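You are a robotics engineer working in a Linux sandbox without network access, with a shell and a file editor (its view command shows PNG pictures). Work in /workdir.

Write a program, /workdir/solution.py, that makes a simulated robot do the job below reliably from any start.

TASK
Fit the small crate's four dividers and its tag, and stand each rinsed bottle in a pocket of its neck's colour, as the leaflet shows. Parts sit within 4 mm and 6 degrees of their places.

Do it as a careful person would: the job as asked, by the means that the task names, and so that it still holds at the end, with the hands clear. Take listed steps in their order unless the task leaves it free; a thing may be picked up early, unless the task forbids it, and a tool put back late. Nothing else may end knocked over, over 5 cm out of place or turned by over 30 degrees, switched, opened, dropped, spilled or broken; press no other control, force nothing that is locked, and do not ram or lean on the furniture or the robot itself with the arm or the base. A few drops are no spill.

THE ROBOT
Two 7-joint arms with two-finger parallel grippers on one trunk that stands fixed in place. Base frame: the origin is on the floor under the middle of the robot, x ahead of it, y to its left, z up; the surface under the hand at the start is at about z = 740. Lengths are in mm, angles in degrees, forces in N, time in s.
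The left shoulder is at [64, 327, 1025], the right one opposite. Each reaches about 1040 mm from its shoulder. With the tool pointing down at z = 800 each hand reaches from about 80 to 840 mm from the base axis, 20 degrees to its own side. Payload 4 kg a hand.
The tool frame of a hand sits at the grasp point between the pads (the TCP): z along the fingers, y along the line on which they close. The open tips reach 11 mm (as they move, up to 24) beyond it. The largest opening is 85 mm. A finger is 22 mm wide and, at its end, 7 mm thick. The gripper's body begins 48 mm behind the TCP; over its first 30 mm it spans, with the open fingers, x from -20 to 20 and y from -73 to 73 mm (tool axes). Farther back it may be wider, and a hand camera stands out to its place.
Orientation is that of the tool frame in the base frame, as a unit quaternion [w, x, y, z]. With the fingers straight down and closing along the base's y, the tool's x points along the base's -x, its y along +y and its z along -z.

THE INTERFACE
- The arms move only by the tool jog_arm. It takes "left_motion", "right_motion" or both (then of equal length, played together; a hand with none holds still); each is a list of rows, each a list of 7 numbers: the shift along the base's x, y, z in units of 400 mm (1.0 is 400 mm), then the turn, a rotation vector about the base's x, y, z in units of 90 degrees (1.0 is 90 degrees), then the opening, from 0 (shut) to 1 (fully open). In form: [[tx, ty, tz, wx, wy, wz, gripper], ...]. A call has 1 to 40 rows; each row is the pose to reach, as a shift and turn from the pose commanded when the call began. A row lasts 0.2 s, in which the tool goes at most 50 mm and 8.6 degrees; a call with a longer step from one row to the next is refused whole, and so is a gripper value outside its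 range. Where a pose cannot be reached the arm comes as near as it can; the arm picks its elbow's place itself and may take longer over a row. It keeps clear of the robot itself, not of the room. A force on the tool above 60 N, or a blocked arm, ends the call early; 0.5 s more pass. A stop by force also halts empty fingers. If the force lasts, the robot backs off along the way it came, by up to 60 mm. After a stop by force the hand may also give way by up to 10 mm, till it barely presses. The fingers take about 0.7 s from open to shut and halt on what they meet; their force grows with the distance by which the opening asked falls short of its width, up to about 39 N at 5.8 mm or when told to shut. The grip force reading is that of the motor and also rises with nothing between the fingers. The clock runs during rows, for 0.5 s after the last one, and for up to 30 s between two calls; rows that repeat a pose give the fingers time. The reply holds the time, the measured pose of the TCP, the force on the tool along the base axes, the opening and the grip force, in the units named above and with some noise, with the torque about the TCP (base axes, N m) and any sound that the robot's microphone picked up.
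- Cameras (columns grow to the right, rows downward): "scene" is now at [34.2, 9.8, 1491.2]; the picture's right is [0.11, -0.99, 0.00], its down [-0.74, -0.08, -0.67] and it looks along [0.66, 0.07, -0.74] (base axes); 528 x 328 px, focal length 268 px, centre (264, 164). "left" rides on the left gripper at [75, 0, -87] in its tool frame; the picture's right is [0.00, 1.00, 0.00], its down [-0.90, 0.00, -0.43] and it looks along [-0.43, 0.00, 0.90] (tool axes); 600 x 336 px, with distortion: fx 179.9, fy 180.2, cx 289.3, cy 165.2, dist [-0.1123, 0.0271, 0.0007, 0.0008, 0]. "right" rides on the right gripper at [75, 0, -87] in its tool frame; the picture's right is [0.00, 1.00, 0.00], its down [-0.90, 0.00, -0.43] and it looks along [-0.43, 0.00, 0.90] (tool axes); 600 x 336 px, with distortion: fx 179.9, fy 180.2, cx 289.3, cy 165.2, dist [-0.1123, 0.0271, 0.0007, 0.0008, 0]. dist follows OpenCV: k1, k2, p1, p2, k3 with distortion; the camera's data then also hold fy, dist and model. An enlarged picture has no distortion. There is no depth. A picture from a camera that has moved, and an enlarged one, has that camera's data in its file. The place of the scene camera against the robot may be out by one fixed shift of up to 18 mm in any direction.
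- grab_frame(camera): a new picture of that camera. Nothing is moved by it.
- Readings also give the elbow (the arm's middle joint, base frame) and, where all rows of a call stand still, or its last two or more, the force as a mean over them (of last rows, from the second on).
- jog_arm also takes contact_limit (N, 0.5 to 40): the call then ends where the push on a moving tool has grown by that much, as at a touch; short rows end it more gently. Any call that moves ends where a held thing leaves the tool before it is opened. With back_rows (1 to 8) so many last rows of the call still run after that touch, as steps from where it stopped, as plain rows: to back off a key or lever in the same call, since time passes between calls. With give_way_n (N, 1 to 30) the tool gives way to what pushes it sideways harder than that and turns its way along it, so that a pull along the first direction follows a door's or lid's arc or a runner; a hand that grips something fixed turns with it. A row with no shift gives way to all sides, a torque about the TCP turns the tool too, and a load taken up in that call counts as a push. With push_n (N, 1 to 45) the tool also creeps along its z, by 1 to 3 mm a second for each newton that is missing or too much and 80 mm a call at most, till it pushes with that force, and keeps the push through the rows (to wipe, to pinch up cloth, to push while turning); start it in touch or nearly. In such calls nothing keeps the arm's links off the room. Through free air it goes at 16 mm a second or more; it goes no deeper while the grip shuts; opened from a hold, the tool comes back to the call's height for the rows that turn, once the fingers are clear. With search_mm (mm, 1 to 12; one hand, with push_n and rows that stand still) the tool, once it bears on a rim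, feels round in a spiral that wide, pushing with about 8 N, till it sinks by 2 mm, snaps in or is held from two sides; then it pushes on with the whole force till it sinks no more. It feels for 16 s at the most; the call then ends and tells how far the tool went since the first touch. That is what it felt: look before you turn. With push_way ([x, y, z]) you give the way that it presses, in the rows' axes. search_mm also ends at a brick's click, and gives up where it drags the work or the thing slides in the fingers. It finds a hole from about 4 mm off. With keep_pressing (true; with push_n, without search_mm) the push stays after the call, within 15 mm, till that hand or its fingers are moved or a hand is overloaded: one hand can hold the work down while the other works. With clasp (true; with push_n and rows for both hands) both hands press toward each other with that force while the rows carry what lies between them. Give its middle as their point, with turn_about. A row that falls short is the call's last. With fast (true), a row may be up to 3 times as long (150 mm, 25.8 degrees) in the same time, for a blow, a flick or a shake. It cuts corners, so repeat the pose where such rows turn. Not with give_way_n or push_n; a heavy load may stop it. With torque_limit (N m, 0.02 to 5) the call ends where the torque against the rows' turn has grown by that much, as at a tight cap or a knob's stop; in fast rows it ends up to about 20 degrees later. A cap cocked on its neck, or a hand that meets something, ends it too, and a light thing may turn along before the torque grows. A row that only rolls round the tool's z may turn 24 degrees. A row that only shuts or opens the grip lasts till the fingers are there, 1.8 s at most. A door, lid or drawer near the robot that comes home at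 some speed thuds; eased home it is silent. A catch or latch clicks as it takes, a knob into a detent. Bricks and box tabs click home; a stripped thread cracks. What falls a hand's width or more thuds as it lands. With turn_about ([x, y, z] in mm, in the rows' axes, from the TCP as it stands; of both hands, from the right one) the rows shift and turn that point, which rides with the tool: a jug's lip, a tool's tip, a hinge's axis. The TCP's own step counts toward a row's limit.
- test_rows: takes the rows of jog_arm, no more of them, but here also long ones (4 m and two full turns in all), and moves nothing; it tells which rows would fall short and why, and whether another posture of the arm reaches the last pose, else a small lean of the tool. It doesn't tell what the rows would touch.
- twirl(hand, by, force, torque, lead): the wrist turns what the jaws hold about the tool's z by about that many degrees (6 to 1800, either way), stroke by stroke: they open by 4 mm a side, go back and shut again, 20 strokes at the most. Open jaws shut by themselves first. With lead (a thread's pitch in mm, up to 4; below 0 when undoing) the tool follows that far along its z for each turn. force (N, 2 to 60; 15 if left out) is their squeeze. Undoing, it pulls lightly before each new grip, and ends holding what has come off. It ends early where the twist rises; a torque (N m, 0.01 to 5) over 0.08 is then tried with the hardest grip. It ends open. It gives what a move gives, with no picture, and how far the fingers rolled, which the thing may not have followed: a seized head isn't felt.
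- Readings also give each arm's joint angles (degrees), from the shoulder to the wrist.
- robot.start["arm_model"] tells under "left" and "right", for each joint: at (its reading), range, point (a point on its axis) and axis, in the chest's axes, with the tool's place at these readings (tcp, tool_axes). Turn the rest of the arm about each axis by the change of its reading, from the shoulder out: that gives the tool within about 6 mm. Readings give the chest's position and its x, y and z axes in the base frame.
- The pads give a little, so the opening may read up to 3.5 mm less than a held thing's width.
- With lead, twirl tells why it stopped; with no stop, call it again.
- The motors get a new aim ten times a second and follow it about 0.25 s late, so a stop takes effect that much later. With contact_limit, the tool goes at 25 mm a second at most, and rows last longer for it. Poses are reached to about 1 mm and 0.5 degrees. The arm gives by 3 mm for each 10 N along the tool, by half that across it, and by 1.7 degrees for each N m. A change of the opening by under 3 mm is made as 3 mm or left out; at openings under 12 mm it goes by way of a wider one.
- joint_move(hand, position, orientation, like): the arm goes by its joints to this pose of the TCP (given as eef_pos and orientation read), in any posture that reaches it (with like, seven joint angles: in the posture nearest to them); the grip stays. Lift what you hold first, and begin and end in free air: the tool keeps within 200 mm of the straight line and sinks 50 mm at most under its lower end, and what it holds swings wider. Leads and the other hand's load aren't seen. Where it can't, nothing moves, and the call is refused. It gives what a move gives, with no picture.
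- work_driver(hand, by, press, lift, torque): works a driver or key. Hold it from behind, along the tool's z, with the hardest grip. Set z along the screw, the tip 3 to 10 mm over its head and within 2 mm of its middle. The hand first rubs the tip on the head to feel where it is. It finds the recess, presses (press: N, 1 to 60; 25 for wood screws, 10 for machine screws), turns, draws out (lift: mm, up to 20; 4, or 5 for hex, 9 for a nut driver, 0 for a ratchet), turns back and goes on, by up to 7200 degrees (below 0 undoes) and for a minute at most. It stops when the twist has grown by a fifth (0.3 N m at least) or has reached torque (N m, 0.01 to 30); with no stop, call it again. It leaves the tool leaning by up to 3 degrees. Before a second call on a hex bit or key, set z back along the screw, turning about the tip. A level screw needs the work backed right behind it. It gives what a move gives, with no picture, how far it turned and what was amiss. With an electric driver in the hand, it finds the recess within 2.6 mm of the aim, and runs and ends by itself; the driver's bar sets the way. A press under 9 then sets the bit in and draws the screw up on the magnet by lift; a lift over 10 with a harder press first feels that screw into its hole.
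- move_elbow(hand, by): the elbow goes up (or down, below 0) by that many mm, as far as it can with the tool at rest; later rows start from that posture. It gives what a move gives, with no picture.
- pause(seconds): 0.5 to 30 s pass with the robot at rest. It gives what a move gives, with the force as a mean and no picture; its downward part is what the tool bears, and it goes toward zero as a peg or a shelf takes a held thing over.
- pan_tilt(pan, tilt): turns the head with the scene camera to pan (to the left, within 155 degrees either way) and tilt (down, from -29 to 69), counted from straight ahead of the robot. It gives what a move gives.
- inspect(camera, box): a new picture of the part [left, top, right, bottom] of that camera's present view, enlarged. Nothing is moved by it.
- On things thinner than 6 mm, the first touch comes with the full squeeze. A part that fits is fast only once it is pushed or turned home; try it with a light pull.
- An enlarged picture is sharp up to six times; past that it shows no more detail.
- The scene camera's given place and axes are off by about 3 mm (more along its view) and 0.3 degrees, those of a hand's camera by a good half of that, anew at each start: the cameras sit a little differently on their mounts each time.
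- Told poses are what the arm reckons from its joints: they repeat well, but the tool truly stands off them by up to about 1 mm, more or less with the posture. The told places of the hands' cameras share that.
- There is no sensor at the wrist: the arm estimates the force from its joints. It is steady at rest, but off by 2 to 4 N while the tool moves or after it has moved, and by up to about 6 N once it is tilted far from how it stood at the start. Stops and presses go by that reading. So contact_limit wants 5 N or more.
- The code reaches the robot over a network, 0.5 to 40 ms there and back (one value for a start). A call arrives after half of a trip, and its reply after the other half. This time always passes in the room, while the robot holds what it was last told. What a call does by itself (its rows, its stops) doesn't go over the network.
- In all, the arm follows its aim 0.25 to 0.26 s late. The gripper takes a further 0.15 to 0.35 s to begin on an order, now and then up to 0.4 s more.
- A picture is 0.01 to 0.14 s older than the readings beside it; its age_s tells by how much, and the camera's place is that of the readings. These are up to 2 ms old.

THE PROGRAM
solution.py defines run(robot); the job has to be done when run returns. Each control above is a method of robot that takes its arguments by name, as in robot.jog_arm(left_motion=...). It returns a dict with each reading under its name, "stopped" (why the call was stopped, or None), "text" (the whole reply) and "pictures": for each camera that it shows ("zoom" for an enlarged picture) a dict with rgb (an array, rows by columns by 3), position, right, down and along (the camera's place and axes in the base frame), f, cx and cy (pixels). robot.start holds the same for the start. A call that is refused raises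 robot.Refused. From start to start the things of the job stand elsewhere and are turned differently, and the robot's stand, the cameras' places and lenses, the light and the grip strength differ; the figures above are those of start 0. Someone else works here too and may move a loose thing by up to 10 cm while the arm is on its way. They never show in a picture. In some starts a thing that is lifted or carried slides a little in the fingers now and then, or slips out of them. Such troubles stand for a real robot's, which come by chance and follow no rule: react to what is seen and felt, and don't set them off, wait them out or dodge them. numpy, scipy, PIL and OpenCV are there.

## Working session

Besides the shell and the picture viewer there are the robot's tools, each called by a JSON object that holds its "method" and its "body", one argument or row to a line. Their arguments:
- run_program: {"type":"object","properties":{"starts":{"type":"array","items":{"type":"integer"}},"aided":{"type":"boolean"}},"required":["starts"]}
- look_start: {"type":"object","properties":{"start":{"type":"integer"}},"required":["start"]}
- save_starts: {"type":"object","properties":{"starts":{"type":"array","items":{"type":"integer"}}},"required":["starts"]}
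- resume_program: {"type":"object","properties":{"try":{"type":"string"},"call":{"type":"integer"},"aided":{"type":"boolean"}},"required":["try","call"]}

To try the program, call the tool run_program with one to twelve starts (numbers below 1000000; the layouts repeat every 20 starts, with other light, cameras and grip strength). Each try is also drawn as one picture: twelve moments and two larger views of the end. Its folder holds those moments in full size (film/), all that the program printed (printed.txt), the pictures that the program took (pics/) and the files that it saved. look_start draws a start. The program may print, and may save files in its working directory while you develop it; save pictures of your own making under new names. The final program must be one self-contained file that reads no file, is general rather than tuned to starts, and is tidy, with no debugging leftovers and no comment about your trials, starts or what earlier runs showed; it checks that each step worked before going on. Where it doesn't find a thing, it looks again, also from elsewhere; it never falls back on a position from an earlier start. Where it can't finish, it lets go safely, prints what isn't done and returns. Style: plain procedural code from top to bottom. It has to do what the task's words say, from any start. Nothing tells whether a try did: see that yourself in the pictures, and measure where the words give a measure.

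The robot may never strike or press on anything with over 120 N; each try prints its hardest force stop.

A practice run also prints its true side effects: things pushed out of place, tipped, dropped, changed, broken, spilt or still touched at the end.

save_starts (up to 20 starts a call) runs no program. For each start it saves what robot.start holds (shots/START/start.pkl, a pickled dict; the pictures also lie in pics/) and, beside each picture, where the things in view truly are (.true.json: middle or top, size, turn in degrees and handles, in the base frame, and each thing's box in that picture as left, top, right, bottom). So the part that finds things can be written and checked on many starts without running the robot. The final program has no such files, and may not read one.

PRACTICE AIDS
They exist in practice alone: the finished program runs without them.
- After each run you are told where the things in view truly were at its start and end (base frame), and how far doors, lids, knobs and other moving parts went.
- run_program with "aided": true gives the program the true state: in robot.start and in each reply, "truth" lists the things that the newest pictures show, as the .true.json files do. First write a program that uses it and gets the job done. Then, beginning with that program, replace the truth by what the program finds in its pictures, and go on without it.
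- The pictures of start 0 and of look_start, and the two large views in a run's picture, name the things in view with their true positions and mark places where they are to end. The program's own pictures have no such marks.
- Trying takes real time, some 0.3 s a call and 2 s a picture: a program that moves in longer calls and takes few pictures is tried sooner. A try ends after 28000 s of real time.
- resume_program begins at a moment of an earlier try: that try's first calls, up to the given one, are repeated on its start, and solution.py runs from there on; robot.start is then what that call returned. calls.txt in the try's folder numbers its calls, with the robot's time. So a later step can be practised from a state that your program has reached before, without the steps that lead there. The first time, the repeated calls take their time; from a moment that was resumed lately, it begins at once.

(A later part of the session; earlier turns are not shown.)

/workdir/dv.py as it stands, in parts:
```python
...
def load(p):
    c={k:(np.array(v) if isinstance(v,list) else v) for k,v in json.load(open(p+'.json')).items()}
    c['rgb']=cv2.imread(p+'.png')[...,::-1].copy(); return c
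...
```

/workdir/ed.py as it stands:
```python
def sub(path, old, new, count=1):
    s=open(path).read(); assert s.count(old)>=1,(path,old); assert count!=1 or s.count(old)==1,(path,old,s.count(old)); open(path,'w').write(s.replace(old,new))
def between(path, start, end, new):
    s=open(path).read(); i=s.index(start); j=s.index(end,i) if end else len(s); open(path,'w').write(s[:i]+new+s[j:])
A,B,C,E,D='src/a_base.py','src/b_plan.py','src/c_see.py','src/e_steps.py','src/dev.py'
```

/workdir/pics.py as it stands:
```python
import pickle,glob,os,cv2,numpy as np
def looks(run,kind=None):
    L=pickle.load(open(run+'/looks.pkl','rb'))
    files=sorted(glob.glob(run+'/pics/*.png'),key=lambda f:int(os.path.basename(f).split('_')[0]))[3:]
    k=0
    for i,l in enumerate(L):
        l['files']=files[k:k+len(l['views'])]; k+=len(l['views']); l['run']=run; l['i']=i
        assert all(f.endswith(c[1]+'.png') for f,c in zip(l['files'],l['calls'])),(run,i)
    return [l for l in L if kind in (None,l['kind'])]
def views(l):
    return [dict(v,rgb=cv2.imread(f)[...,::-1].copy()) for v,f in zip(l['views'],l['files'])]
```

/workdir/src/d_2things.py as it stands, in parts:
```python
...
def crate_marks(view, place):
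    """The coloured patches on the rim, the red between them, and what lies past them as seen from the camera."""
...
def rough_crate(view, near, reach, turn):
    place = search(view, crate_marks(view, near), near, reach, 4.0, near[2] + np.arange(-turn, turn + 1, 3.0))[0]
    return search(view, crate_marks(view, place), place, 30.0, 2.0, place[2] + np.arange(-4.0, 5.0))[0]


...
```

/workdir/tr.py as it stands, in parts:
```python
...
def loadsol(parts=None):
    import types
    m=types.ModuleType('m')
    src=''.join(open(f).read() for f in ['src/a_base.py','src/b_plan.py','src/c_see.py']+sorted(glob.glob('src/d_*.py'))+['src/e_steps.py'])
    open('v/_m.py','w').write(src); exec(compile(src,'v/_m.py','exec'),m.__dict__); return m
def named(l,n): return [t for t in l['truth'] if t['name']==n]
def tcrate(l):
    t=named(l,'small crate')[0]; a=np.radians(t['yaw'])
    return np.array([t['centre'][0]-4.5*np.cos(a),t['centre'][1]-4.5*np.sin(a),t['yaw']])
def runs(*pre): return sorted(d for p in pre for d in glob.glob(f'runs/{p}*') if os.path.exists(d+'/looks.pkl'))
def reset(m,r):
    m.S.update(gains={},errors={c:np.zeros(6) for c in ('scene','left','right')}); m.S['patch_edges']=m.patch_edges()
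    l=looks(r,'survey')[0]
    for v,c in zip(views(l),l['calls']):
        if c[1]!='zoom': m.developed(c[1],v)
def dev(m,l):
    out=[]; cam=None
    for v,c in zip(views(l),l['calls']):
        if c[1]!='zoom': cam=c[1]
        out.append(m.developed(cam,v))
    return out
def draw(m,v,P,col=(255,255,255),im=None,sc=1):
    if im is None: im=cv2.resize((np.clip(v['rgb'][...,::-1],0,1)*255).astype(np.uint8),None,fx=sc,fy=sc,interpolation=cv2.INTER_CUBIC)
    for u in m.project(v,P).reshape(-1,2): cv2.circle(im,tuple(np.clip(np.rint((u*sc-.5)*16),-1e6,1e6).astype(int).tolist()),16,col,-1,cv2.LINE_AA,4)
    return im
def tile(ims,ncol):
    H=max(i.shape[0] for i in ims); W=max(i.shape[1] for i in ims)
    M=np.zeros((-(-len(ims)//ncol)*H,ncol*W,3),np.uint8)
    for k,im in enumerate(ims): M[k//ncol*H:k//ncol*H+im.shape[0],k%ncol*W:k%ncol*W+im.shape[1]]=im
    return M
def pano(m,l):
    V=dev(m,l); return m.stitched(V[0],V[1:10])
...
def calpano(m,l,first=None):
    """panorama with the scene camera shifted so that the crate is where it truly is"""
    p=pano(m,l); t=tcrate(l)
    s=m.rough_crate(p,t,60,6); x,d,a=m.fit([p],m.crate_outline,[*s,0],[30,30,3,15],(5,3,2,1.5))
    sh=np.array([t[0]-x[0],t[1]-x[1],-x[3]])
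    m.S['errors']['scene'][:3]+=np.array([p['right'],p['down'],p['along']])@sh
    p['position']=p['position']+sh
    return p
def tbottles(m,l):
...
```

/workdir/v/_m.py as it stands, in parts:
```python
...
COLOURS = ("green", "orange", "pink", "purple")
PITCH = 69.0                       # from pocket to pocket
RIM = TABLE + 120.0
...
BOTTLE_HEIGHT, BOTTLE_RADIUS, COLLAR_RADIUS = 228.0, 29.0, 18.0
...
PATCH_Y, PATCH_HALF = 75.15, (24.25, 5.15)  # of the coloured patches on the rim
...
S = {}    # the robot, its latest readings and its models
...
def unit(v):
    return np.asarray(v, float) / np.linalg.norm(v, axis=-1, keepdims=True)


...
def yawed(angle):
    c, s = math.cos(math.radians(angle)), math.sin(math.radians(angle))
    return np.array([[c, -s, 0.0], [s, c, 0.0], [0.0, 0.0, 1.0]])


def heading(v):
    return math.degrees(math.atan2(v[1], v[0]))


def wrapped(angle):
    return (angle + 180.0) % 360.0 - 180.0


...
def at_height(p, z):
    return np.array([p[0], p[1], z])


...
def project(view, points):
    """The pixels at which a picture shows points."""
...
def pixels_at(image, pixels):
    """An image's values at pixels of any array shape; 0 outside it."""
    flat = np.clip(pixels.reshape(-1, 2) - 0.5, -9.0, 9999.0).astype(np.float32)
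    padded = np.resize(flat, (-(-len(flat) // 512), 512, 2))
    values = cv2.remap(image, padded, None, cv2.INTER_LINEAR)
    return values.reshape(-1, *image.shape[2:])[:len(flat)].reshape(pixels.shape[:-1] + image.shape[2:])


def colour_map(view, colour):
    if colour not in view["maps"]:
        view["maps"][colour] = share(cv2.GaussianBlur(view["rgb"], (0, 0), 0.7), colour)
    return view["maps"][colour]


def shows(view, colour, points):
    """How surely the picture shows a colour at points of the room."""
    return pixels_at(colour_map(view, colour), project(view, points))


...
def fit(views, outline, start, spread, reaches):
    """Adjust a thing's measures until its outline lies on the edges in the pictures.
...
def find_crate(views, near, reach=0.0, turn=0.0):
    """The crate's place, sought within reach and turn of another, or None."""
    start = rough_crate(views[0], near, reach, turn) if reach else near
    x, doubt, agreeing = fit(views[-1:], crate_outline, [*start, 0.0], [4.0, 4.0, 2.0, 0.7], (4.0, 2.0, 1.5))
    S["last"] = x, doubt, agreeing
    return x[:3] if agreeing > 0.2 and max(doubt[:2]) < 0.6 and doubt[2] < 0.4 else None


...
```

View /workdir/v/a.png

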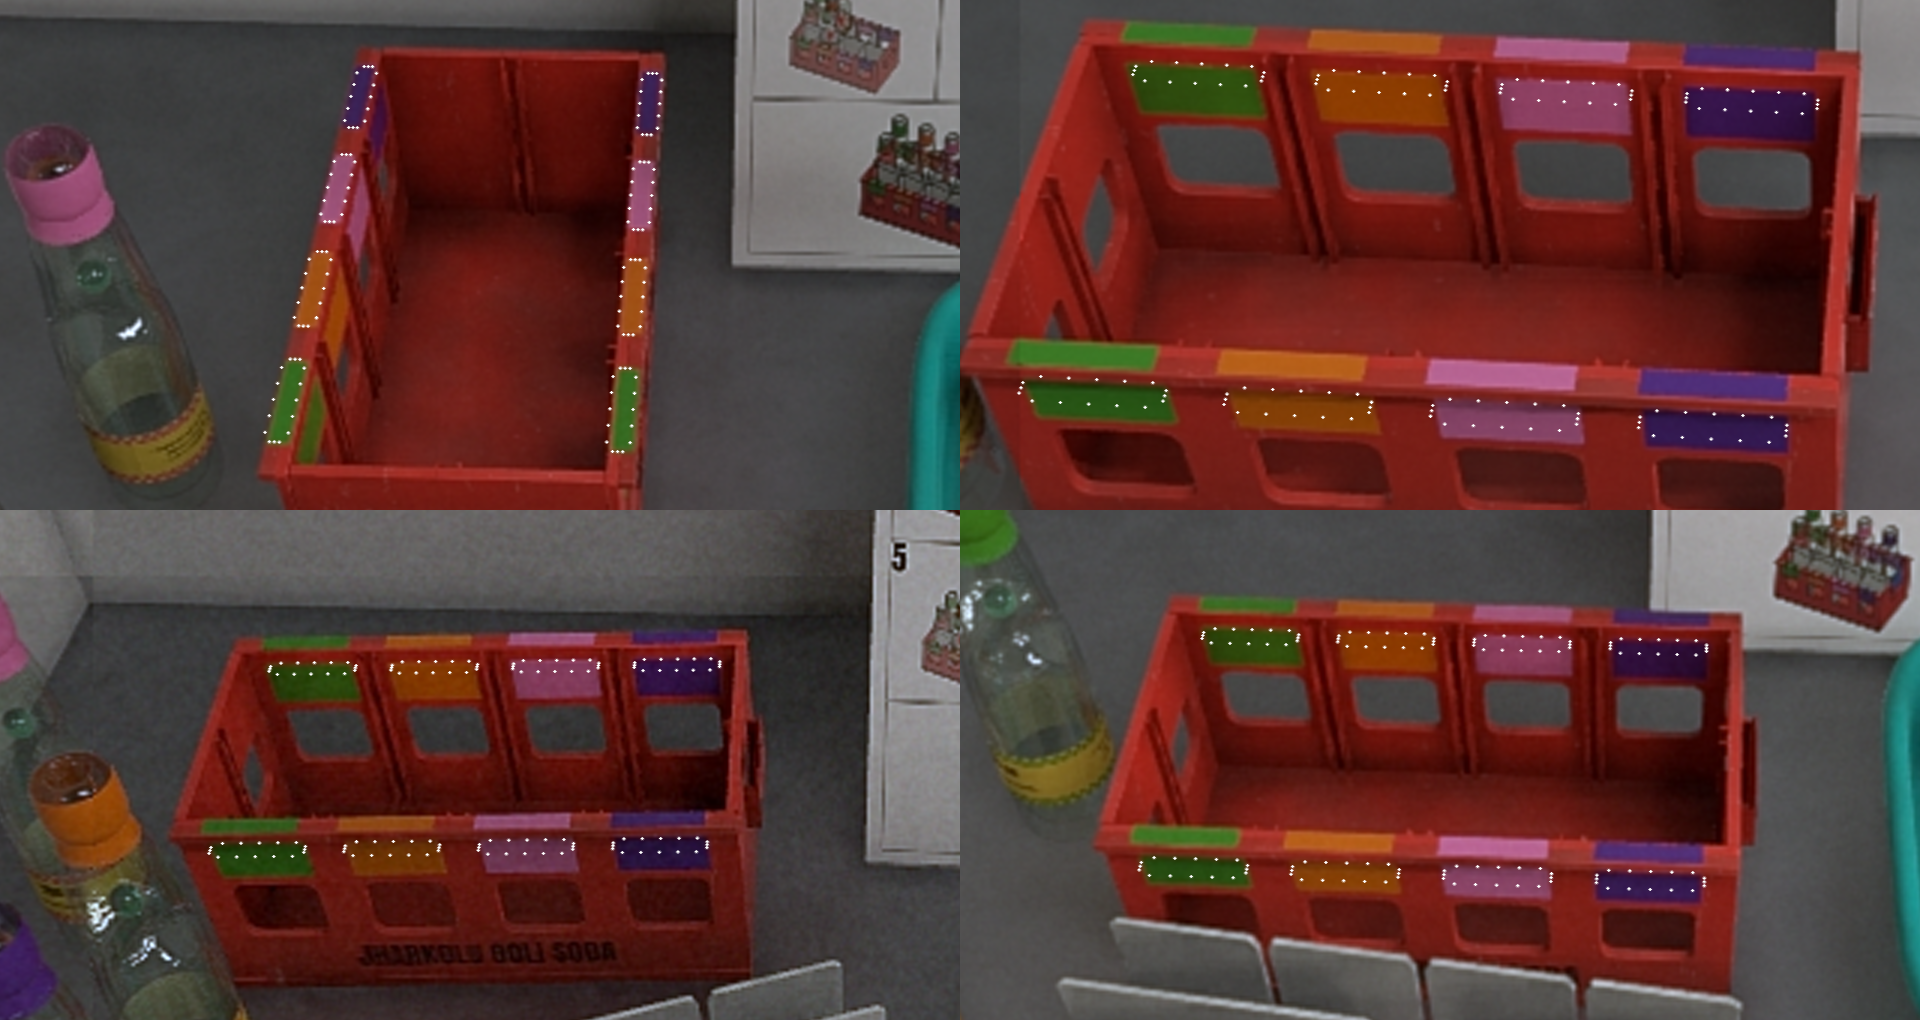

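```bash
cd /workdir && export OMP_NUM_THREADS=1 && python3 - <<'E'
from ed import *
between('src/d_2things.py','def crate_marks','def patch_edges','''def crate_marks(view, place):
    """The rim's patches, the red between them, what lies past them and the panels under them, as the camera sees them."""
    _, across, height = (view["position"] - at_height(place, RIM)) @ yawed(place[2])
    marks = []
    for y in (PATCH_Y, -PATCH_Y):
        away = np.sign(y - across)
        marks.append(("red", 1.0, [(k * PITCH, y, RIM) for k in range(-2, 3)]))
        if away * y > 0.0:
            marks.append(("red", -0.4, [(k * PITCH, y + 11.0 * away, RIM) for k in range(-2, 3)]))
        for k, colour in enumerate(COLOURS):
            run = (k - 1.5) * PITCH + np.array([-19.0, 0.0, 19.0])
            marks += [(colour, 1.0, [(x, y, RIM) for x in run]),
                      (colour, -0.4, [(x, y + past * away, RIM) for x in run for past in (11.0, 18.0)])]
            if abs(y - across) > 0.4 * height:
                marks.append((colour, 0.6, [(x, 0.96 * y - 3.0 * away, RIM - 30.0) for x in run]))
    return marks


''')
E
cat > t_sc.py <<'E'
from tr import *
import time
m=loadsol(); out={}
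for r in runs('010','011','012'):
    reset(m,r); l=looks(r,'survey')[0]; p=pano(m,l); t=tcrate(l); t0=time.time()
    s=m.rough_crate(p,np.array([600.,100.,0.]),450,180); t1=time.time()-t0
    e=s-t; e[2]=m.wrapped(e[2])
    x,d,a=m.fit([p],m.crate_outline,[*s,0],[200,200,3,15],(5,3,2,1.5)); e2=x[:3]-t; e2[2]=m.wrapped(e2[2])
    s2=m.rough_crate(p,t,60,6)
    print(r[-3:],'rough',e,s2-t,'fit',e2,round(x[3],1),round(a,2),round(t1,1),'s')
E
python3 t_sc.py; python3 t_hs.py
```

```text
t20 rough [ 6.52 -3.39  0.  ] [ 6. -4.  0.] fit [ 0.79 -5.69  0.06] 4.9 0.99 0.4 s
t23 rough [0.24 0.51 1.  ] [2. 0. 1.] fit [-6.54 -1.8   0.76] 5.7 0.98 0.4 s
t33 rough [11.49  5.24  0.  ] [12.  4.  0.] fit [7.38 3.26 0.31] 4.0 0.98 0.4 s
t36 rough [18.86 14.42  0.  ] [18. 14.  0.] fit [ 5.74 10.85  0.36] 10.9 0.9 0.6 s
100 rough [ 2.52 -4.39  0.  ] [ 2. -4.  0.] fit [-6.07 -7.21  0.07] 6.5 1.0 0.9 s
101 rough [35.5  5.   0. ] [32.  4.  1.] fit [15.15  0.57  0.69] 16.8 0.95 0.7 s
102 rough [6.84 0.5  1.  ] [6. 2. 1.] fit [-10.08  -3.06   0.61] 17.8 0.98 0.4 s
103 rough [20.24 -3.49  1.  ] [20. -4.  1.] fit [ 0.54 -9.39  0.39] 14.8 0.95 0.4 s
104 rough [10.  -2.5  0. ] [10. -2.  0.] fit [-1.62 -5.81  0.39] 13.3 0.99 0.4 s
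105 rough [15.22  5.57  0.  ] [16.  6.  0.] fit [ 6.92  3.07 -0.1 ] 10.3 0.95 0.4 s
106 rough [  3.24 -10.49   0.  ] [  4. -12.   0.] fit [ -2.09 -11.42  -0.09] 6.0 0.96 0.4 s
107 rough [9.24 0.51 0.  ] [10.  0.  0.] fit [ 0.83  0.   -0.04] 10.3 0.98 0.4 s
108 rough [ 5.92 -3.5   0.  ] [ 6. -4.  0.] fit [ 0.72 -4.38  0.07] 4.4 0.98 0.4 s
109 rough [17.  10.5  1. ] [16. 12.  1.] fit [0.47 7.06 0.39] 14.3 0.92 0.6 s
110 rough [9.52 3.53 0.  ] [10.  4.  0.] fit [2.51 2.36 0.21] 7.5 0.88 0.4 s
111 rough [20.47  7.52  0.  ] [20.  8.  0.] fit [6.81 6.28 0.32] 11.1 0.97 0.4 s
112 rough [10.16 -1.5   0.  ] [10.  0.  0.] fit [ 6.09 -0.85  0.03] 2.4 0.95 0.4 s
113 rough [11.49  7.24  0.  ] [10.  8.  0.] fit [ 1.    3.83 -0.08] 9.3 0.96 0.4 s
114 rough [ 1.16 -1.5   0.  ] [ 2. -2.  0.] fit [-9.2  -2.21 -0.14] 9.9 0.99 0.4 s
115 rough [ 1.69 13.51  0.  ] [ 2. 14.  0.] fit [-10.67  10.43   0.4 ] 14.2 0.98 0.4 s
116 rough [ 2.86 -3.58  0.  ] [ 4. -2.  0.] fit [-6.9  -5.56 -0.08] 9.7 0.91 0.4 s
117 rough [-1.78  2.57  0.  ] [-2.  2.  0.] fit [-6.5   2.83  0.13] 5.6 0.98 0.4 s
118 rough [16.86 -3.42  0.  ] [16. -4.  0.] fit [ 3.4  -7.19 -0.11] 11.3 0.98 0.4 s
119 rough [9.  1.5 0. ] [8. 2. 0.] fit [-10.94  -3.28  -0.64] 19.5 0.96 0.4 s
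greenL      [101.1  101.87 103.75 105.15 105.42] [0.67 0.67 0.68 0.7  0.71] [0.39 0.4  0.48 0.63 0.66]
greenS      [ 98.95  99.64 101.33 102.32 102.47] [0.69 0.7  0.72 0.75 0.78] [0.3  0.32 0.39 0.47 0.52]
orangeL     [25.92 26.13 26.71 27.3  27.96] [0.82 0.83 0.85 0.88 0.9 ] [0.56 0.56 0.69 0.9  0.91]
orangeS     [25.98 26.27 26.82 27.5  27.7 ] [0.88 0.88 0.92 0.94 0.95] [0.45 0.51 0.61 0.76 0.81]
pinkL       [322.19 323.74 325.59 327.4  327.55] [0.4  0.42 0.43 0.45 0.46] [0.43 0.45 0.58 0.72 0.78]
pinkS       [327.83 328.55 329.83 330.84 330.86] [0.46 0.47 0.48 0.5  0.51] [0.49 0.53 0.59 0.72 0.79]
purpleL     [258.71 260.86 262.96 264.54 265.38] [0.54 0.55 0.58 0.61 0.62] [0.32 0.33 0.42 0.54 0.55]
purpleS     [267.84 268.16 269.54 271.09 271.54] [0.61 0.63 0.66 0.67 0.69] [0.23 0.32 0.37 0.46 0.48]
rack front  [24.83 25.11 26.89 28.26 28.43] [0.45 0.46 0.5  0.58 0.58] [0.16 0.18 0.22 0.28 0.28]
rack top    [26.97 27.09 27.84 28.35 28.44] [0.44 0.44 0.47 0.49 0.5 ] [0.22 0.26 0.31 0.39 0.41]
tag         [219.94 220.66 223.37 225.69 227.87] [0.58 0.58 0.66 0.75 0.76] [0.3  0.35 0.41 0.52 0.53]
tub         [177.75 177.95 178.91 180.29 180.39] [0.33 0.46 0.61 0.65 0.7 ] [0.47 0.49 0.57 0.64 0.73]
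yellowL     [45.74 46.72 48.84 50.45 52.41] [0.61 0.62 0.65 0.69 0.71] [0.41 0.46 0.65 0.88 0.9 ]
yellowS     [  9.57  36.41  45.53  48.8  326.76] [0.33 0.44 0.69 0.73 0.88] [0.28 0.32 0.45 0.61 0.76]
```

```bash
cd /workdir && export OMP_NUM_THREADS=1 && python3 - <<'E'
from ed import *
between(A,'HUES = {','\n# ------','''COLLAR_MIDDLE, LABEL_MIDDLE = 205.0, 52.0  # above the bottle's foot
HUES = {"red": (3, 11, 0.4, 2), "orange": (26, 10, 0.7, 2), "yellow": (47, 10, 0.42, 2), "green": (103, 26, 0.42, 2),
        "teal": (179, 14, 0.3, 2), "blue": (222, 16, 0.35, 2), "purple": (267, 24, 0.33, 2), "pink": (327, 17, 0.27, 2),
        "brown": (27, 10, 0.33, 0.7)}      # hue, its tolerance, least and most saturation
''')
open('src/d_3bottles.py','w').write('''# ---------------------------------------------------------------------------- bottles in pictures

def on_bottle(view, middles, axes, spots):
    """Points on bottles, given the middles of their collars, and the ways out from their axes.

    A spot is a height, a radius and how far round it lies: from -1 to 1 on the side that the camera sees.
    """
    height, radius, fraction = np.array(spots, float).T[..., None]
    middles, axes = middles[..., None, :], axes[..., None, :]
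    toward = np.cross(np.cross(axes, view["position"] - middles), axes) + 1e-6
    angle = fraction * np.arccos(np.minimum(radius / np.linalg.norm(toward, axis=-1, keepdims=True), 0.9))
    out = np.cos(angle) * unit(toward) + np.sin(angle) * np.cross(axes, unit(toward))
    return middles + (height - COLLAR_MIDDLE) * axes + radius * out, out


def bottle_outline(view, x, colour, axis, profile=(223.0, 18.0, 186.0, 18.5, 18.8, 29.0)):
    """The measures are the middle of the collar and a turn about the upright."""
    axis, arc = yawed(x[3]) @ axis, np.linspace(-0.8, 0.8, 9)
    edges = [(profile[0], profile[1], f, 1) for f in arc] + [(profile[2], profile[3], f, -1) for f in arc]
    edges += [(height, profile[4], f, 0) for height in (207.0, 211.0, 215.0, 219.0) for f in (1.0, -1.0)]
    if axis[2] < 0.9:
        edges += [(height, profile[5], f, 0) for height in (43.0, 49.0, 55.0, 61.0) for f in (1.0, -1.0)]
    edges = np.array(edges)
    points, out = on_bottle(view, x[:3], axis, edges[:, :3])
    ring, inside = edges[:, 3:], np.where(edges[:, 0] > 100.0, colour, "yellow")
    return (view, points, np.where(ring != 0, np.cross(axis, out), axis), np.where(ring != 0, ring * axis, out),
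            inside, np.full(len(edges), ""))


''')
E
cat >> tr.py <<'E'
def cal(m,r):
    """hand cameras as calibrated from the run's calib looks"""
    reset(m,r); f=r+'/cal.pkl'
    if os.path.exists(f): m.S['errors'].update(pickle.load(open(f,'rb'))); return
    L=looks(r,'calib')
    for hand in m.HANDS:
        ls=[l for l in L if l['hand']==hand]
        if not ls: continue
        V=[dev(m,l) for l in ls]; t=tcrate(ls[0])
        x,d,a=m.fit([v[1] for v in V],m.crate_outline,[*t,0]+[0]*6,[30,30,3,.7,2,2,3,.3,.3,.3],(6,3,2,1.5,1.5))
        m.S['errors'][hand]=x[4:]; print(r,hand,x[:4]-[*t,0],x[4:],round(a,2))
    pickle.dump({h:m.S['errors'][h] for h in m.HANDS},open(f,'wb'))
def tbottle(m,l):
    b=l['bottle']; mid=b['foot']+114*b['axis']
    t=min(named(l,b['colour']+'-necked bottle'),key=lambda t:np.linalg.norm(t['centre']-mid))
    return np.array(t['centre'],float),t
E
cat > t_prof.py <<'E'
from tr import *
m=loadsol(); data=[]
for r in runs('010'):
    cal(m,r)
    for l in looks(r):
        if l['kind'] in('bottle','placed'):
            b=l['bottle']; c,t=tbottle(m,l); v=dev(m,l)[1]
            kind='placed' if l['kind']=='placed' else 'lying' if b['axis'][2]<.9 else 'held' if b['foot'][2]>800 else 'stand'
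            data.append((kind,v,b['colour'],b['axis'],c+91*b['axis']))
import collections
R=collections.defaultdict(list)
for kind,v,col,ax,mid in data:
    o=lambda view,x:m.bottle_outline(view,x[:4],col,ax,x[4:])
    x,d,a=m.fit([v],o,[*mid,0,223,18,186,18.5,18.8,29],[.7,.7,.3,1,3,2,3,2,2,2],(5,3,2,1.2,1.2))
    R[kind].append([*(x[:3]-mid),*x[3:],a])
for k,a in R.items(): a=np.array(a); print(k,len(a),'\n',np.median(a,0),'\n',a.std(0))
E
python3 t_prof.py
```

```text
runs/010_start20 left [-0.92  0.66  0.37 -0.05] [-0.39  0.39 -0.42 -0.39  0.08  0.08] 0.93
runs/010_start20 right [1.54 0.86 0.6  0.13] [-0.89 -0.16  1.84  0.06 -0.17  0.34] 0.94
runs/010_start23 left [ 1.39 -1.24  0.09  0.09] [ 0.16 -1.26  0.51  0.04  0.08 -0.14] 0.86
runs/010_start23 right [ 2.62  0.16 -0.01  0.33] [ 1.84  0.2   5.27  0.13  0.26 -0.29] 0.91
runs/010_start33 left [-0.03  0.47 -0.16 -0.15] [ 0.02  2.42 -0.44 -0.15 -0.02  0.  ] 0.84
runs/010_start33 right [0.85 0.87 0.16 0.25] [ 0.34  0.08  4.78  0.02 -0.11  0.15] 0.94
runs/010_start36 left [-0.21  0.96  0.13 -0.08] [-1.13  1.42 -0.1  -0.23 -0.02 -0.05] 0.86
runs/010_start36 right [-0.11  1.49 -0.14  0.08] [ 1.37  0.31  1.86 -0.11 -0.12 -0.07] 0.92
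stand 17 
 [ -0.17   0.15   0.01   0.   223.22  17.45 186.79  18.65  18.26  29.     0.85] 
 [0.39 0.57 0.02 0.   1.13 0.29 0.98 0.32 0.23 0.   0.12]
placed 49 
 [ -0.23  -0.06   0.01   0.   223.11  17.46 186.73  18.6   18.32  29.     0.81] 
 [0.41 0.48 0.02 0.   1.16 0.32 1.01 0.38 0.8  0.   0.11]
lying 16 
 [  0.03  -0.05  -0.     0.01 223.87  17.6  188.32  18.48  17.91  29.27   0.78] 
 [0.17 0.72 0.01 0.32 0.88 0.3  0.91 0.17 0.52 0.91 0.06]
held 16 
 [ -0.25   0.45   0.01   0.   223.21  17.47 186.87  18.8   18.37  29.     0.96] 
 [0.3  0.69 0.01 0.   0.71 0.14 0.66 0.17 0.14 0.   0.07]
```

```bash
cd /workdir && export OMP_NUM_THREADS=1 && python3 - <<'E'
from ed import *
F='src/d_3bottles.py'
between(F,'def bottle_outline',None,'''def bottle_outline(view, x, colour, axis):
    """The measures are the middle of the collar and a turn about the upright."""
    axis, arc = yawed(x[3]) @ axis, np.linspace(-0.8, 0.8, 9)
    edges = [(223.4, 17.4, f, 1) for f in arc] + [(187.2, 18.5, f, -1) for f in arc]
    edges += [(height, 18.25, f, 0) for height in (207.0, 211.0, 215.0, 219.0) for f in (1.0, -1.0)]
    if axis[2] < 0.9:
        edges += [(height, BOTTLE_RADIUS, f, 0) for height in (43.0, 49.0, 55.0, 61.0) for f in (1.0, -1.0)]
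    edges = np.array(edges)
    points, out = on_bottle(view, x[:3], axis, edges[:, :3])
    ring, inside = edges[:, 3:], np.where(edges[:, 0] > 100.0, colour, "yellow")
    return (view, points, np.where(ring != 0, np.cross(axis, out), axis), np.where(ring != 0, ring * axis, out),
            inside, np.full(len(edges), ""))


def bottle_match(view, colour, middles, axes):
    """How well the picture shows such bottles, up to 1: by the collar, and by the label too where they lie."""
    def seen(colour, heights, radius, fractions):
        spots = [(height, radius, f) for height in heights for f in fractions]
        return shows(view, colour, on_bottle(view, middles, axes, spots)[0]).mean(-1)

    collar = (seen(colour, (191.0, 200.0, 210.0, 220.0), COLLAR_RADIUS, (-0.7, -0.35, 0.0, 0.35, 0.7))
              - 0.4 * seen(colour, (195.0, 212.0), 23.0, (-1.0, 1.0)) - 0.4 * seen(colour, (180.0,), 19.0, (-0.4, 0.0, 0.4)))
    if axes[0, 2] > 0.9:
        return collar
    label = (seen("yellow", (41.0, 52.0, 63.0), BOTTLE_RADIUS, (-0.75, -0.4, 0.0, 0.4, 0.75))
             - 0.4 * seen("yellow", (45.0, 59.0), 35.0, (-1.0, 1.0)) - 0.4 * seen("yellow", (26.0, 78.0), BOTTLE_RADIUS, (-0.3, 0.3)))
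    return np.minimum((collar + label) / 2.0, 2.5 * np.minimum(collar, label))


def seek_bottles(view, colour, near, reach, axes, most=1, loose=0.7):
    """Bottles whose collars lie within reach of a point and at its height, give or take loose, and that point one of the ways.

    Each comes with the share of its outline that the picture shows.
    """
    step = np.clip(reach / 20.0, 1.0, 3.0)
    run = np.arange(-reach, reach + 0.1, step)
    middles = near + np.stack(np.meshgrid(run, run, 0.0), -1).reshape(-1, 3)
    upright = axes[0][2] > 0.9
    front = on_bottle(view, middles, axes[0], [(COLLAR_MIDDLE, COLLAR_RADIUS * upright, 0.0)])[0][:, 0]
    middles = middles[shows(view, colour, front) > 0.5]
    middles, axes = np.repeat(middles, len(axes), 0), np.tile(axes, (len(middles), 1))
    if not upright:
        label = on_bottle(view, middles, axes, [(42.0, BOTTLE_RADIUS, 0.0), (62.0, BOTTLE_RADIUS, 0.0)])[0]
        labelled = shows(view, "yellow", label).max(1, initial=0.0) > 0.5
        middles, axes = middles[labelled], axes[labelled]
    match = bottle_match(view, colour, middles, axes) if len(middles) else np.zeros(1)
    found = []
    while len(found) < most and match.max() > 0.35:
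        middle, axis = middles[match.argmax()], axes[match.argmax()]
        S["dbg"] = match.max()
        match[np.linalg.norm(middles - middle, axis=1) < 35.0] = 0.0
        x, _, agreeing = fit([view], lambda view, x: bottle_outline(view, x, colour, axis), [*middle, 0.0],
                             [4.0, 4.0, loose, 3.0], (4.0, 2.0, 1.2, 1.2))
        axis = yawed(x[3]) @ axis
        found.append(({"colour": colour, "foot": x[:3] - COLLAR_MIDDLE * axis, "axis": axis, "dbg": S["dbg"]}, agreeing))
    return found


''')
E
cat > t_b.py <<'E'
from tr import *
import time,sys
m=loadsol(); good=[]; bad=[]
lay=np.array([m.yawed(a)[:,0] for a in range(0,360,4)])
for r in runs('010','011','012'):
    reset(m,r); l=looks(r,'survey')[0]; p=calpano(m,l); T=tbottles(m,l); t0=time.time(); hit=0
    for col in m.COLOURS:
        F=m.seek_bottles(p,col,np.array([560,100,945.]),520,[m.UP],4)+m.seek_bottles(p,col,np.array([560,0,771.]),600,lay,4,1.5)
        for b,a in F:
            e=min((np.linalg.norm(b['foot']+114*b['axis']-t['foot']-114*t['axis'])+50*np.linalg.norm(b['axis']-t['axis']),k) for k,t in enumerate(T) if t['colour']==col)
            t=T[e[1]]; row=(r[-3:],col,'S' if b['axis'][2]>.9 else 'L',round(float(b['dbg']),2),round(float(a),2))
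            if e[0]<25: good.append(row+(b['foot']+114*b['axis']-t['foot']-114*t['axis'],m.wrapped(m.heading(b['axis'])-m.heading(t['axis'])) if row[2]=='L' else 0)); hit+=1
            else: bad.append(row+(b['foot'].round(),))
    if hit!=8: print(r,hit,len(T))
print(time.time()-t0)
for k in 'SL':
    G=[g for g in good if g[2]==k]; E=np.array([[*g[5],g[6]] for g in G]); print(k,len(G),'mean',E.mean(0),'sd',E.std(0),'max',abs(E).max(0))
    for g in sorted(G,key=lambda g:g[4])[:6]: print('   good',g)
    for g in sorted(G,key=lambda g:g[3])[:4]: print('   good',g)
    for g in sorted([b for b in bad if b[2]==k],key=lambda g:-g[4])[:8]: print('   bad',g)
E
python3 t_b.py
```

```text
0.6425669193267822
S 96 mean [ 0.32  0.16 -0.05  0.  ] sd [1.35 1.   0.09 0.  ] max [3.04 2.61 0.33 0.  ]
   good ('102', 'green', 'S', 0.94, 0.69, array([-0.99, -0.78,  0.03]), 0)
   good ('113', 'green', 'S', 0.98, 0.69, array([1.15, 0.3 , 0.02]), 0)
   good ('t23', 'pink', 'S', 1.0, 0.73, array([-1.5 ,  0.72,  0.01]), 0)
   good ('t33', 'pink', 'S', 0.98, 0.73, array([-1.45,  1.02, -0.33]), 0)
   good ('100', 'pink', 'S', 0.99, 0.73, array([ 1.56,  1.12, -0.16]), 0)
   good ('105', 'orange', 'S', 0.84, 0.73, array([ 0.63,  0.49, -0.06]), 0)
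   good ('109', 'orange', 'S', 0.79, 0.81, array([-1.65, -0.96, -0.08]), 0)
   good ('101', 'orange', 'S', 0.81, 0.81, array([-1.91, -2.01, -0.04]), 0)
   good ('108', 'orange', 'S', 0.81, 0.81, array([ 2.38,  2.61, -0.09]), 0)
   good ('104', 'orange', 'S', 0.83, 0.85, array([-0.86,  0.61,  0.  ]), 0)
   bad ('103', 'orange', 'S', 0.75, 0.46, array([608., 249., 740.]))
   bad ('119', 'orange', 'S', 0.73, 0.46, array([477., 135., 740.]))
   bad ('103', 'orange', 'S', 0.78, 0.42, array([732., 259., 740.]))
   bad ('103', 'pink', 'S', 0.75, 0.42, array([737., 196., 740.]))
   bad ('109', 'pink', 'S', 0.7, 0.42, array([653., 118., 740.]))
   bad ('111', 'purple', 'S', 0.55, 0.42, array([674.,   8., 740.]))
   bad ('112', 'pink', 'S', 0.73, 0.42, array([672.,  17., 740.]))
   bad ('118', 'purple', 'S', 0.56, 0.42, array([689., 107., 740.]))
L 96 mean [ 1.08 -0.69 -1.01 -0.05] sd [1.97 1.53 0.25 0.6 ] max [5.88 5.04 1.53 3.04]
   good ('108', 'pink', 'L', 0.67, 0.32, array([ 1.01, -2.23, -0.93]), -1.715135247300907)
   good ('108', 'purple', 'L', 0.62, 0.44, array([ 1.29, -1.41, -1.1 ]), -0.8605540468408606)
   good ('t36', 'pink', 'L', 0.59, 0.47, array([ 4.82, -1.82, -0.88]), 0.08391571914884821)
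   good ('112', 'purple', 'L', 0.55, 0.47, array([ 0.06, -5.04, -1.53]), 3.036569866770975)
   good ('110', 'pink', 'L', 0.68, 0.5, array([ 0.47, -1.72, -0.95]), -0.4204073222695115)
   good ('t20', 'pink', 'L', 0.69, 0.53, array([ 0.88,  0.18, -0.7 ]), -0.4567415463324096)
   good ('112', 'pink', 'L', 0.55, 0.53, array([ 0.43, -0.33, -1.03]), 0.40749430599652214)
   good ('112', 'purple', 'L', 0.55, 0.47, array([ 0.06, -5.04, -1.53]), 3.036569866770975)
   good ('t36', 'pink', 'L', 0.59, 0.47, array([ 4.82, -1.82, -0.88]), 0.08391571914884821)
   good ('100', 'pink', 'L', 0.6, 0.53, array([ 2.02, -0.72, -0.98]), -0.33449240473041186)
   bad ('111', 'orange', 'L', 0.48, 0.47, array([698., 356., 771.]))
   bad ('108', 'pink', 'L', 0.37, 0.44, array([751., 217., 771.]))
   bad ('t20', 'orange', 'L', 0.59, 0.41, array([783., 378., 771.]))
   bad ('104', 'orange', 'L', 0.5, 0.41, array([627., 395., 771.]))
   bad ('108', 'orange', 'L', 0.54, 0.41, array([723., 293., 771.]))
   bad ('102', 'pink', 'L', 0.38, 0.38, array([748., 343., 771.]))
   bad ('103', 'orange', 'L', 0.56, 0.38, array([599., 600., 771.]))
   bad ('107', 'green', 'L', 0.37, 0.38, array([553., 401., 771.]))
```

```bash
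cd /workdir && export OMP_NUM_THREADS=1 && cat > t_bc.py <<'E'
from tr import *
import collections,time
m=loadsol(); R=collections.defaultdict(list); rng=np.random.default_rng(0); ims=[]
for r in runs('010'):
    cal(m,r)
    for l in looks(r):
        if l['kind'] in('bottle','placed'):
            b=l['bottle']; c,t=tbottle(m,l); V=dev(m,l); v=V[1]; ax=b['axis']; mid=c+91*ax
            kind='placed' if l['kind']=='placed' else 'lying' if b['axis'][2]<.9 else 'held' if b['foot'][2]>800 else 'stand'
            near=mid+[*rng.uniform(-10,10,2),rng.uniform(-4,4) if kind=='held' else 0]
            axes=[m.yawed(a)@ax for a in range(-9,10,2)] if kind=='lying' else [ax]
            F=m.seek_bottles(v,b['colour'],near,24,axes,1,{'held':5,'lying':1.5}.get(kind,.7))
            if not F: print('NONE',r,l['i'],kind); continue
            f,a=F[0]; e=f['foot']+114*f['axis']-c; row=[*e,f['dbg'],a]
            if kind=='placed':
                cr=m.find_crate([V[2]],tcrate(l)+[1,-1,.5]); x,d,ag=m.S['last']; ec=x[:3]-tcrate(l)
                row+=[*ec,*d[:3],ag,*(e[:2]-ec[:2])]
                if cr is None: print('no crate',r,l['i'],x,d,ag)
            R[kind].append(row)
            if a<.62:
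                print(r,l['i'],kind,b['colour'],np.array(row)); im=draw(m,v,m.bottle_outline(v,np.array([*(f['foot']+205*f['axis']),0]),b['colour'],f['axis'])[1]); ims.append(im)
for k,a in R.items(): a=np.array(a); print(k,len(a),'\n mean',a.mean(0),'\n sd  ',a.std(0),'\n min ',a.min(0),'\n max ',a.max(0))
if ims: cv2.imwrite('v/a.png',tile(ims[:9],3))
E
python3 t_bc.py
```

```text
runs/010_start20 44 lying pink [ 1.26  0.51 -1.11  0.78  0.62]
NONE runs/010_start20 47 placed
runs/010_start23 43 placed pink [ 1.46 -0.93  0.13  0.85  0.62  0.99 -1.03  0.03  0.18  0.19  0.1   0.54  0.46  0.09]
runs/010_start23 46 placed purple [ 1.06 -0.66  0.08  0.77  0.62  1.1  -0.26  0.1   0.16  0.27  0.09  0.55 -0.04 -0.4 ]
runs/010_start23 47 placed purple [ 1.33 -0.7   0.08  0.8   0.54  1.09 -0.46  0.1   0.17  0.27  0.1   0.56  0.24 -0.24]
NONE runs/010_start23 51 placed
runs/010_start33 27 placed green [-0.43  0.1   0.03  0.77  0.62  0.29  0.36  0.11  0.13  0.23  0.08  0.59 -0.72 -0.26]
runs/010_start36 30 placed green [-0.92  1.11  0.12  0.9   0.58 -0.58  0.94  0.25  0.09  0.16  0.05  0.89 -0.34  0.17]
runs/010_start36 31 stand orange [-0.95  0.42  0.    0.88  0.58]
runs/010_start36 33 placed orange [14.29  5.62 -0.01  0.5   0.08  0.34 -0.11  0.2   0.19  0.21  0.12  0.38 13.95  5.74]
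runs/010_start36 34 placed orange [-0.68  0.07 -0.08  0.47  0.62  0.11  0.13  0.21  0.19  0.22  0.12  0.37 -0.79 -0.06]
runs/010_start36 35 placed orange [-0.47  0.71  0.02  0.5   0.58  0.07  0.07  0.22  0.19  0.21  0.12  0.38 -0.55  0.64]
runs/010_start36 44 lying pink [-0.19 -1.42 -0.56  0.78  0.56]
stand 17 
 mean [-0.27  0.04  0.04  0.93  0.85] 
 sd   [0.83 0.74 0.08 0.08 0.12] 
 min  [-1.46 -1.22 -0.11  0.71  0.58] 
 max  [1.43 1.19 0.23 1.   1.  ]
placed 47 
 mean [-0.03  0.25  0.06  0.79  0.77  0.13 -0.05  0.18  0.16  0.19  0.09  0.59 -0.16  0.3 ] 
 sd   [2.29 1.   0.05 0.13 0.15 0.6  0.6  0.07 0.04 0.04 0.02 0.14 2.15 0.9 ] 
 min  [-1.58 -1.01 -0.08  0.47  0.08 -1.09 -1.23  0.03  0.09  0.13  0.05  0.27 -1.64 -0.88] 
 max  [14.29  5.62  0.19  1.    1.    1.26  1.22  0.3   0.36  0.28  0.18  0.89 13.95  5.74]
lying 16 
 mean [ 0.17  0.17 -0.55  0.82  0.74] 
 sd   [1.35 0.69 0.66 0.03 0.08] 
 min  [-1.98 -1.42 -1.39  0.78  0.56] 
 max  [2.   1.19 0.82 0.86 0.88]
held 16 
 mean [0.13 0.51 1.31 0.92 0.94] 
 sd   [0.67 0.73 1.08 0.14 0.08] 
 min  [-0.7  -1.25 -0.09  0.54  0.73] 
 max  [1.39 1.73 4.02 1.   1.  ]
```

```bash
cd /workdir && export OMP_NUM_THREADS=1 && cat > t_x.py <<'E'
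from tr import *
m=loadsol(); ims=[]
for r,i in (('20',47),('23',51),('36',33),('36',31),('23',47),('36',44)):
    r='runs/010_start'+r; cal(m,r); l=looks(r)[i]; b=l['bottle']; c,t=tbottle(m,l); v=dev(m,l)[1]; ax=b['axis']
    im=draw(m,v,m.bottle_outline(v,np.array([*(c+91*ax),0]),b['colour'],ax)[1]); ims.append(im)
    ims.append(cv2.cvtColor((m.colour_map(v,b['colour'])*255).astype(np.uint8),cv2.COLOR_GRAY2BGR))
    P=m.on_bottle(v,c+91*ax,ax,[(h,18,f) for h in (195,215) for f in (-.5,0,.5)])[0]
    print(r,i,m.S['gains'][l['hand']],cv2.cvtColor(m.pixels_at(cv2.blur(v['rgb'],(3,3)),m.project(v,P))[None],cv2.COLOR_RGB2HSV)[0].T)
cv2.imwrite('v/a.png',tile([i[:,100:500] for i in ims],4))
E
python3 t_x.py
```

```text
runs/010_start20 47 [0.89 1.   1.15] [[333.85 345.32 349.49 337.21 347.81 350.36]
 [  0.48   0.46   0.52   0.46   0.49   0.52]
 [  0.51   0.44   0.46   0.51   0.46   0.52]]
runs/010_start23 51 [0.95 0.99 1.06] [[282.01 286.15 289.12 286.68 291.99 298.83]
 [  0.6    0.57   0.5    0.5    0.5    0.46]
 [  0.21   0.21   0.24   0.25   0.24   0.26]]
runs/010_start36 33 [0.97 0.99 1.05] [[21.02 21.95 25.26 19.56 20.45 23.07]
 [ 0.82  0.8   0.89  0.79  0.75  0.84]
 [ 0.47  0.46  0.56  0.49  0.46  0.53]]
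runs/010_start36 31 [0.97 0.99 1.05] [[26.68 27.06 24.   24.42 25.13 21.61]
 [ 0.9   0.9   0.81  0.84  0.88  0.77]
 [ 0.54  0.59  0.44  0.5   0.52  0.47]]
runs/010_start23 47 [0.95 0.99 1.06] [[291.88 264.24 263.69 284.54 280.02 267.9 ]
 [  0.5    0.5    0.55   0.31   0.58   0.53]
 [  0.25   0.32   0.34   0.33   0.3    0.35]]
runs/010_start36 44 [0.95 1.   1.06] [[317.08 328.65 323.81 319.24 328.29 325.05]
 [  0.34   0.46   0.44   0.36   0.45   0.44]
 [  0.21   0.46   0.5    0.24   0.47   0.5 ]]
```

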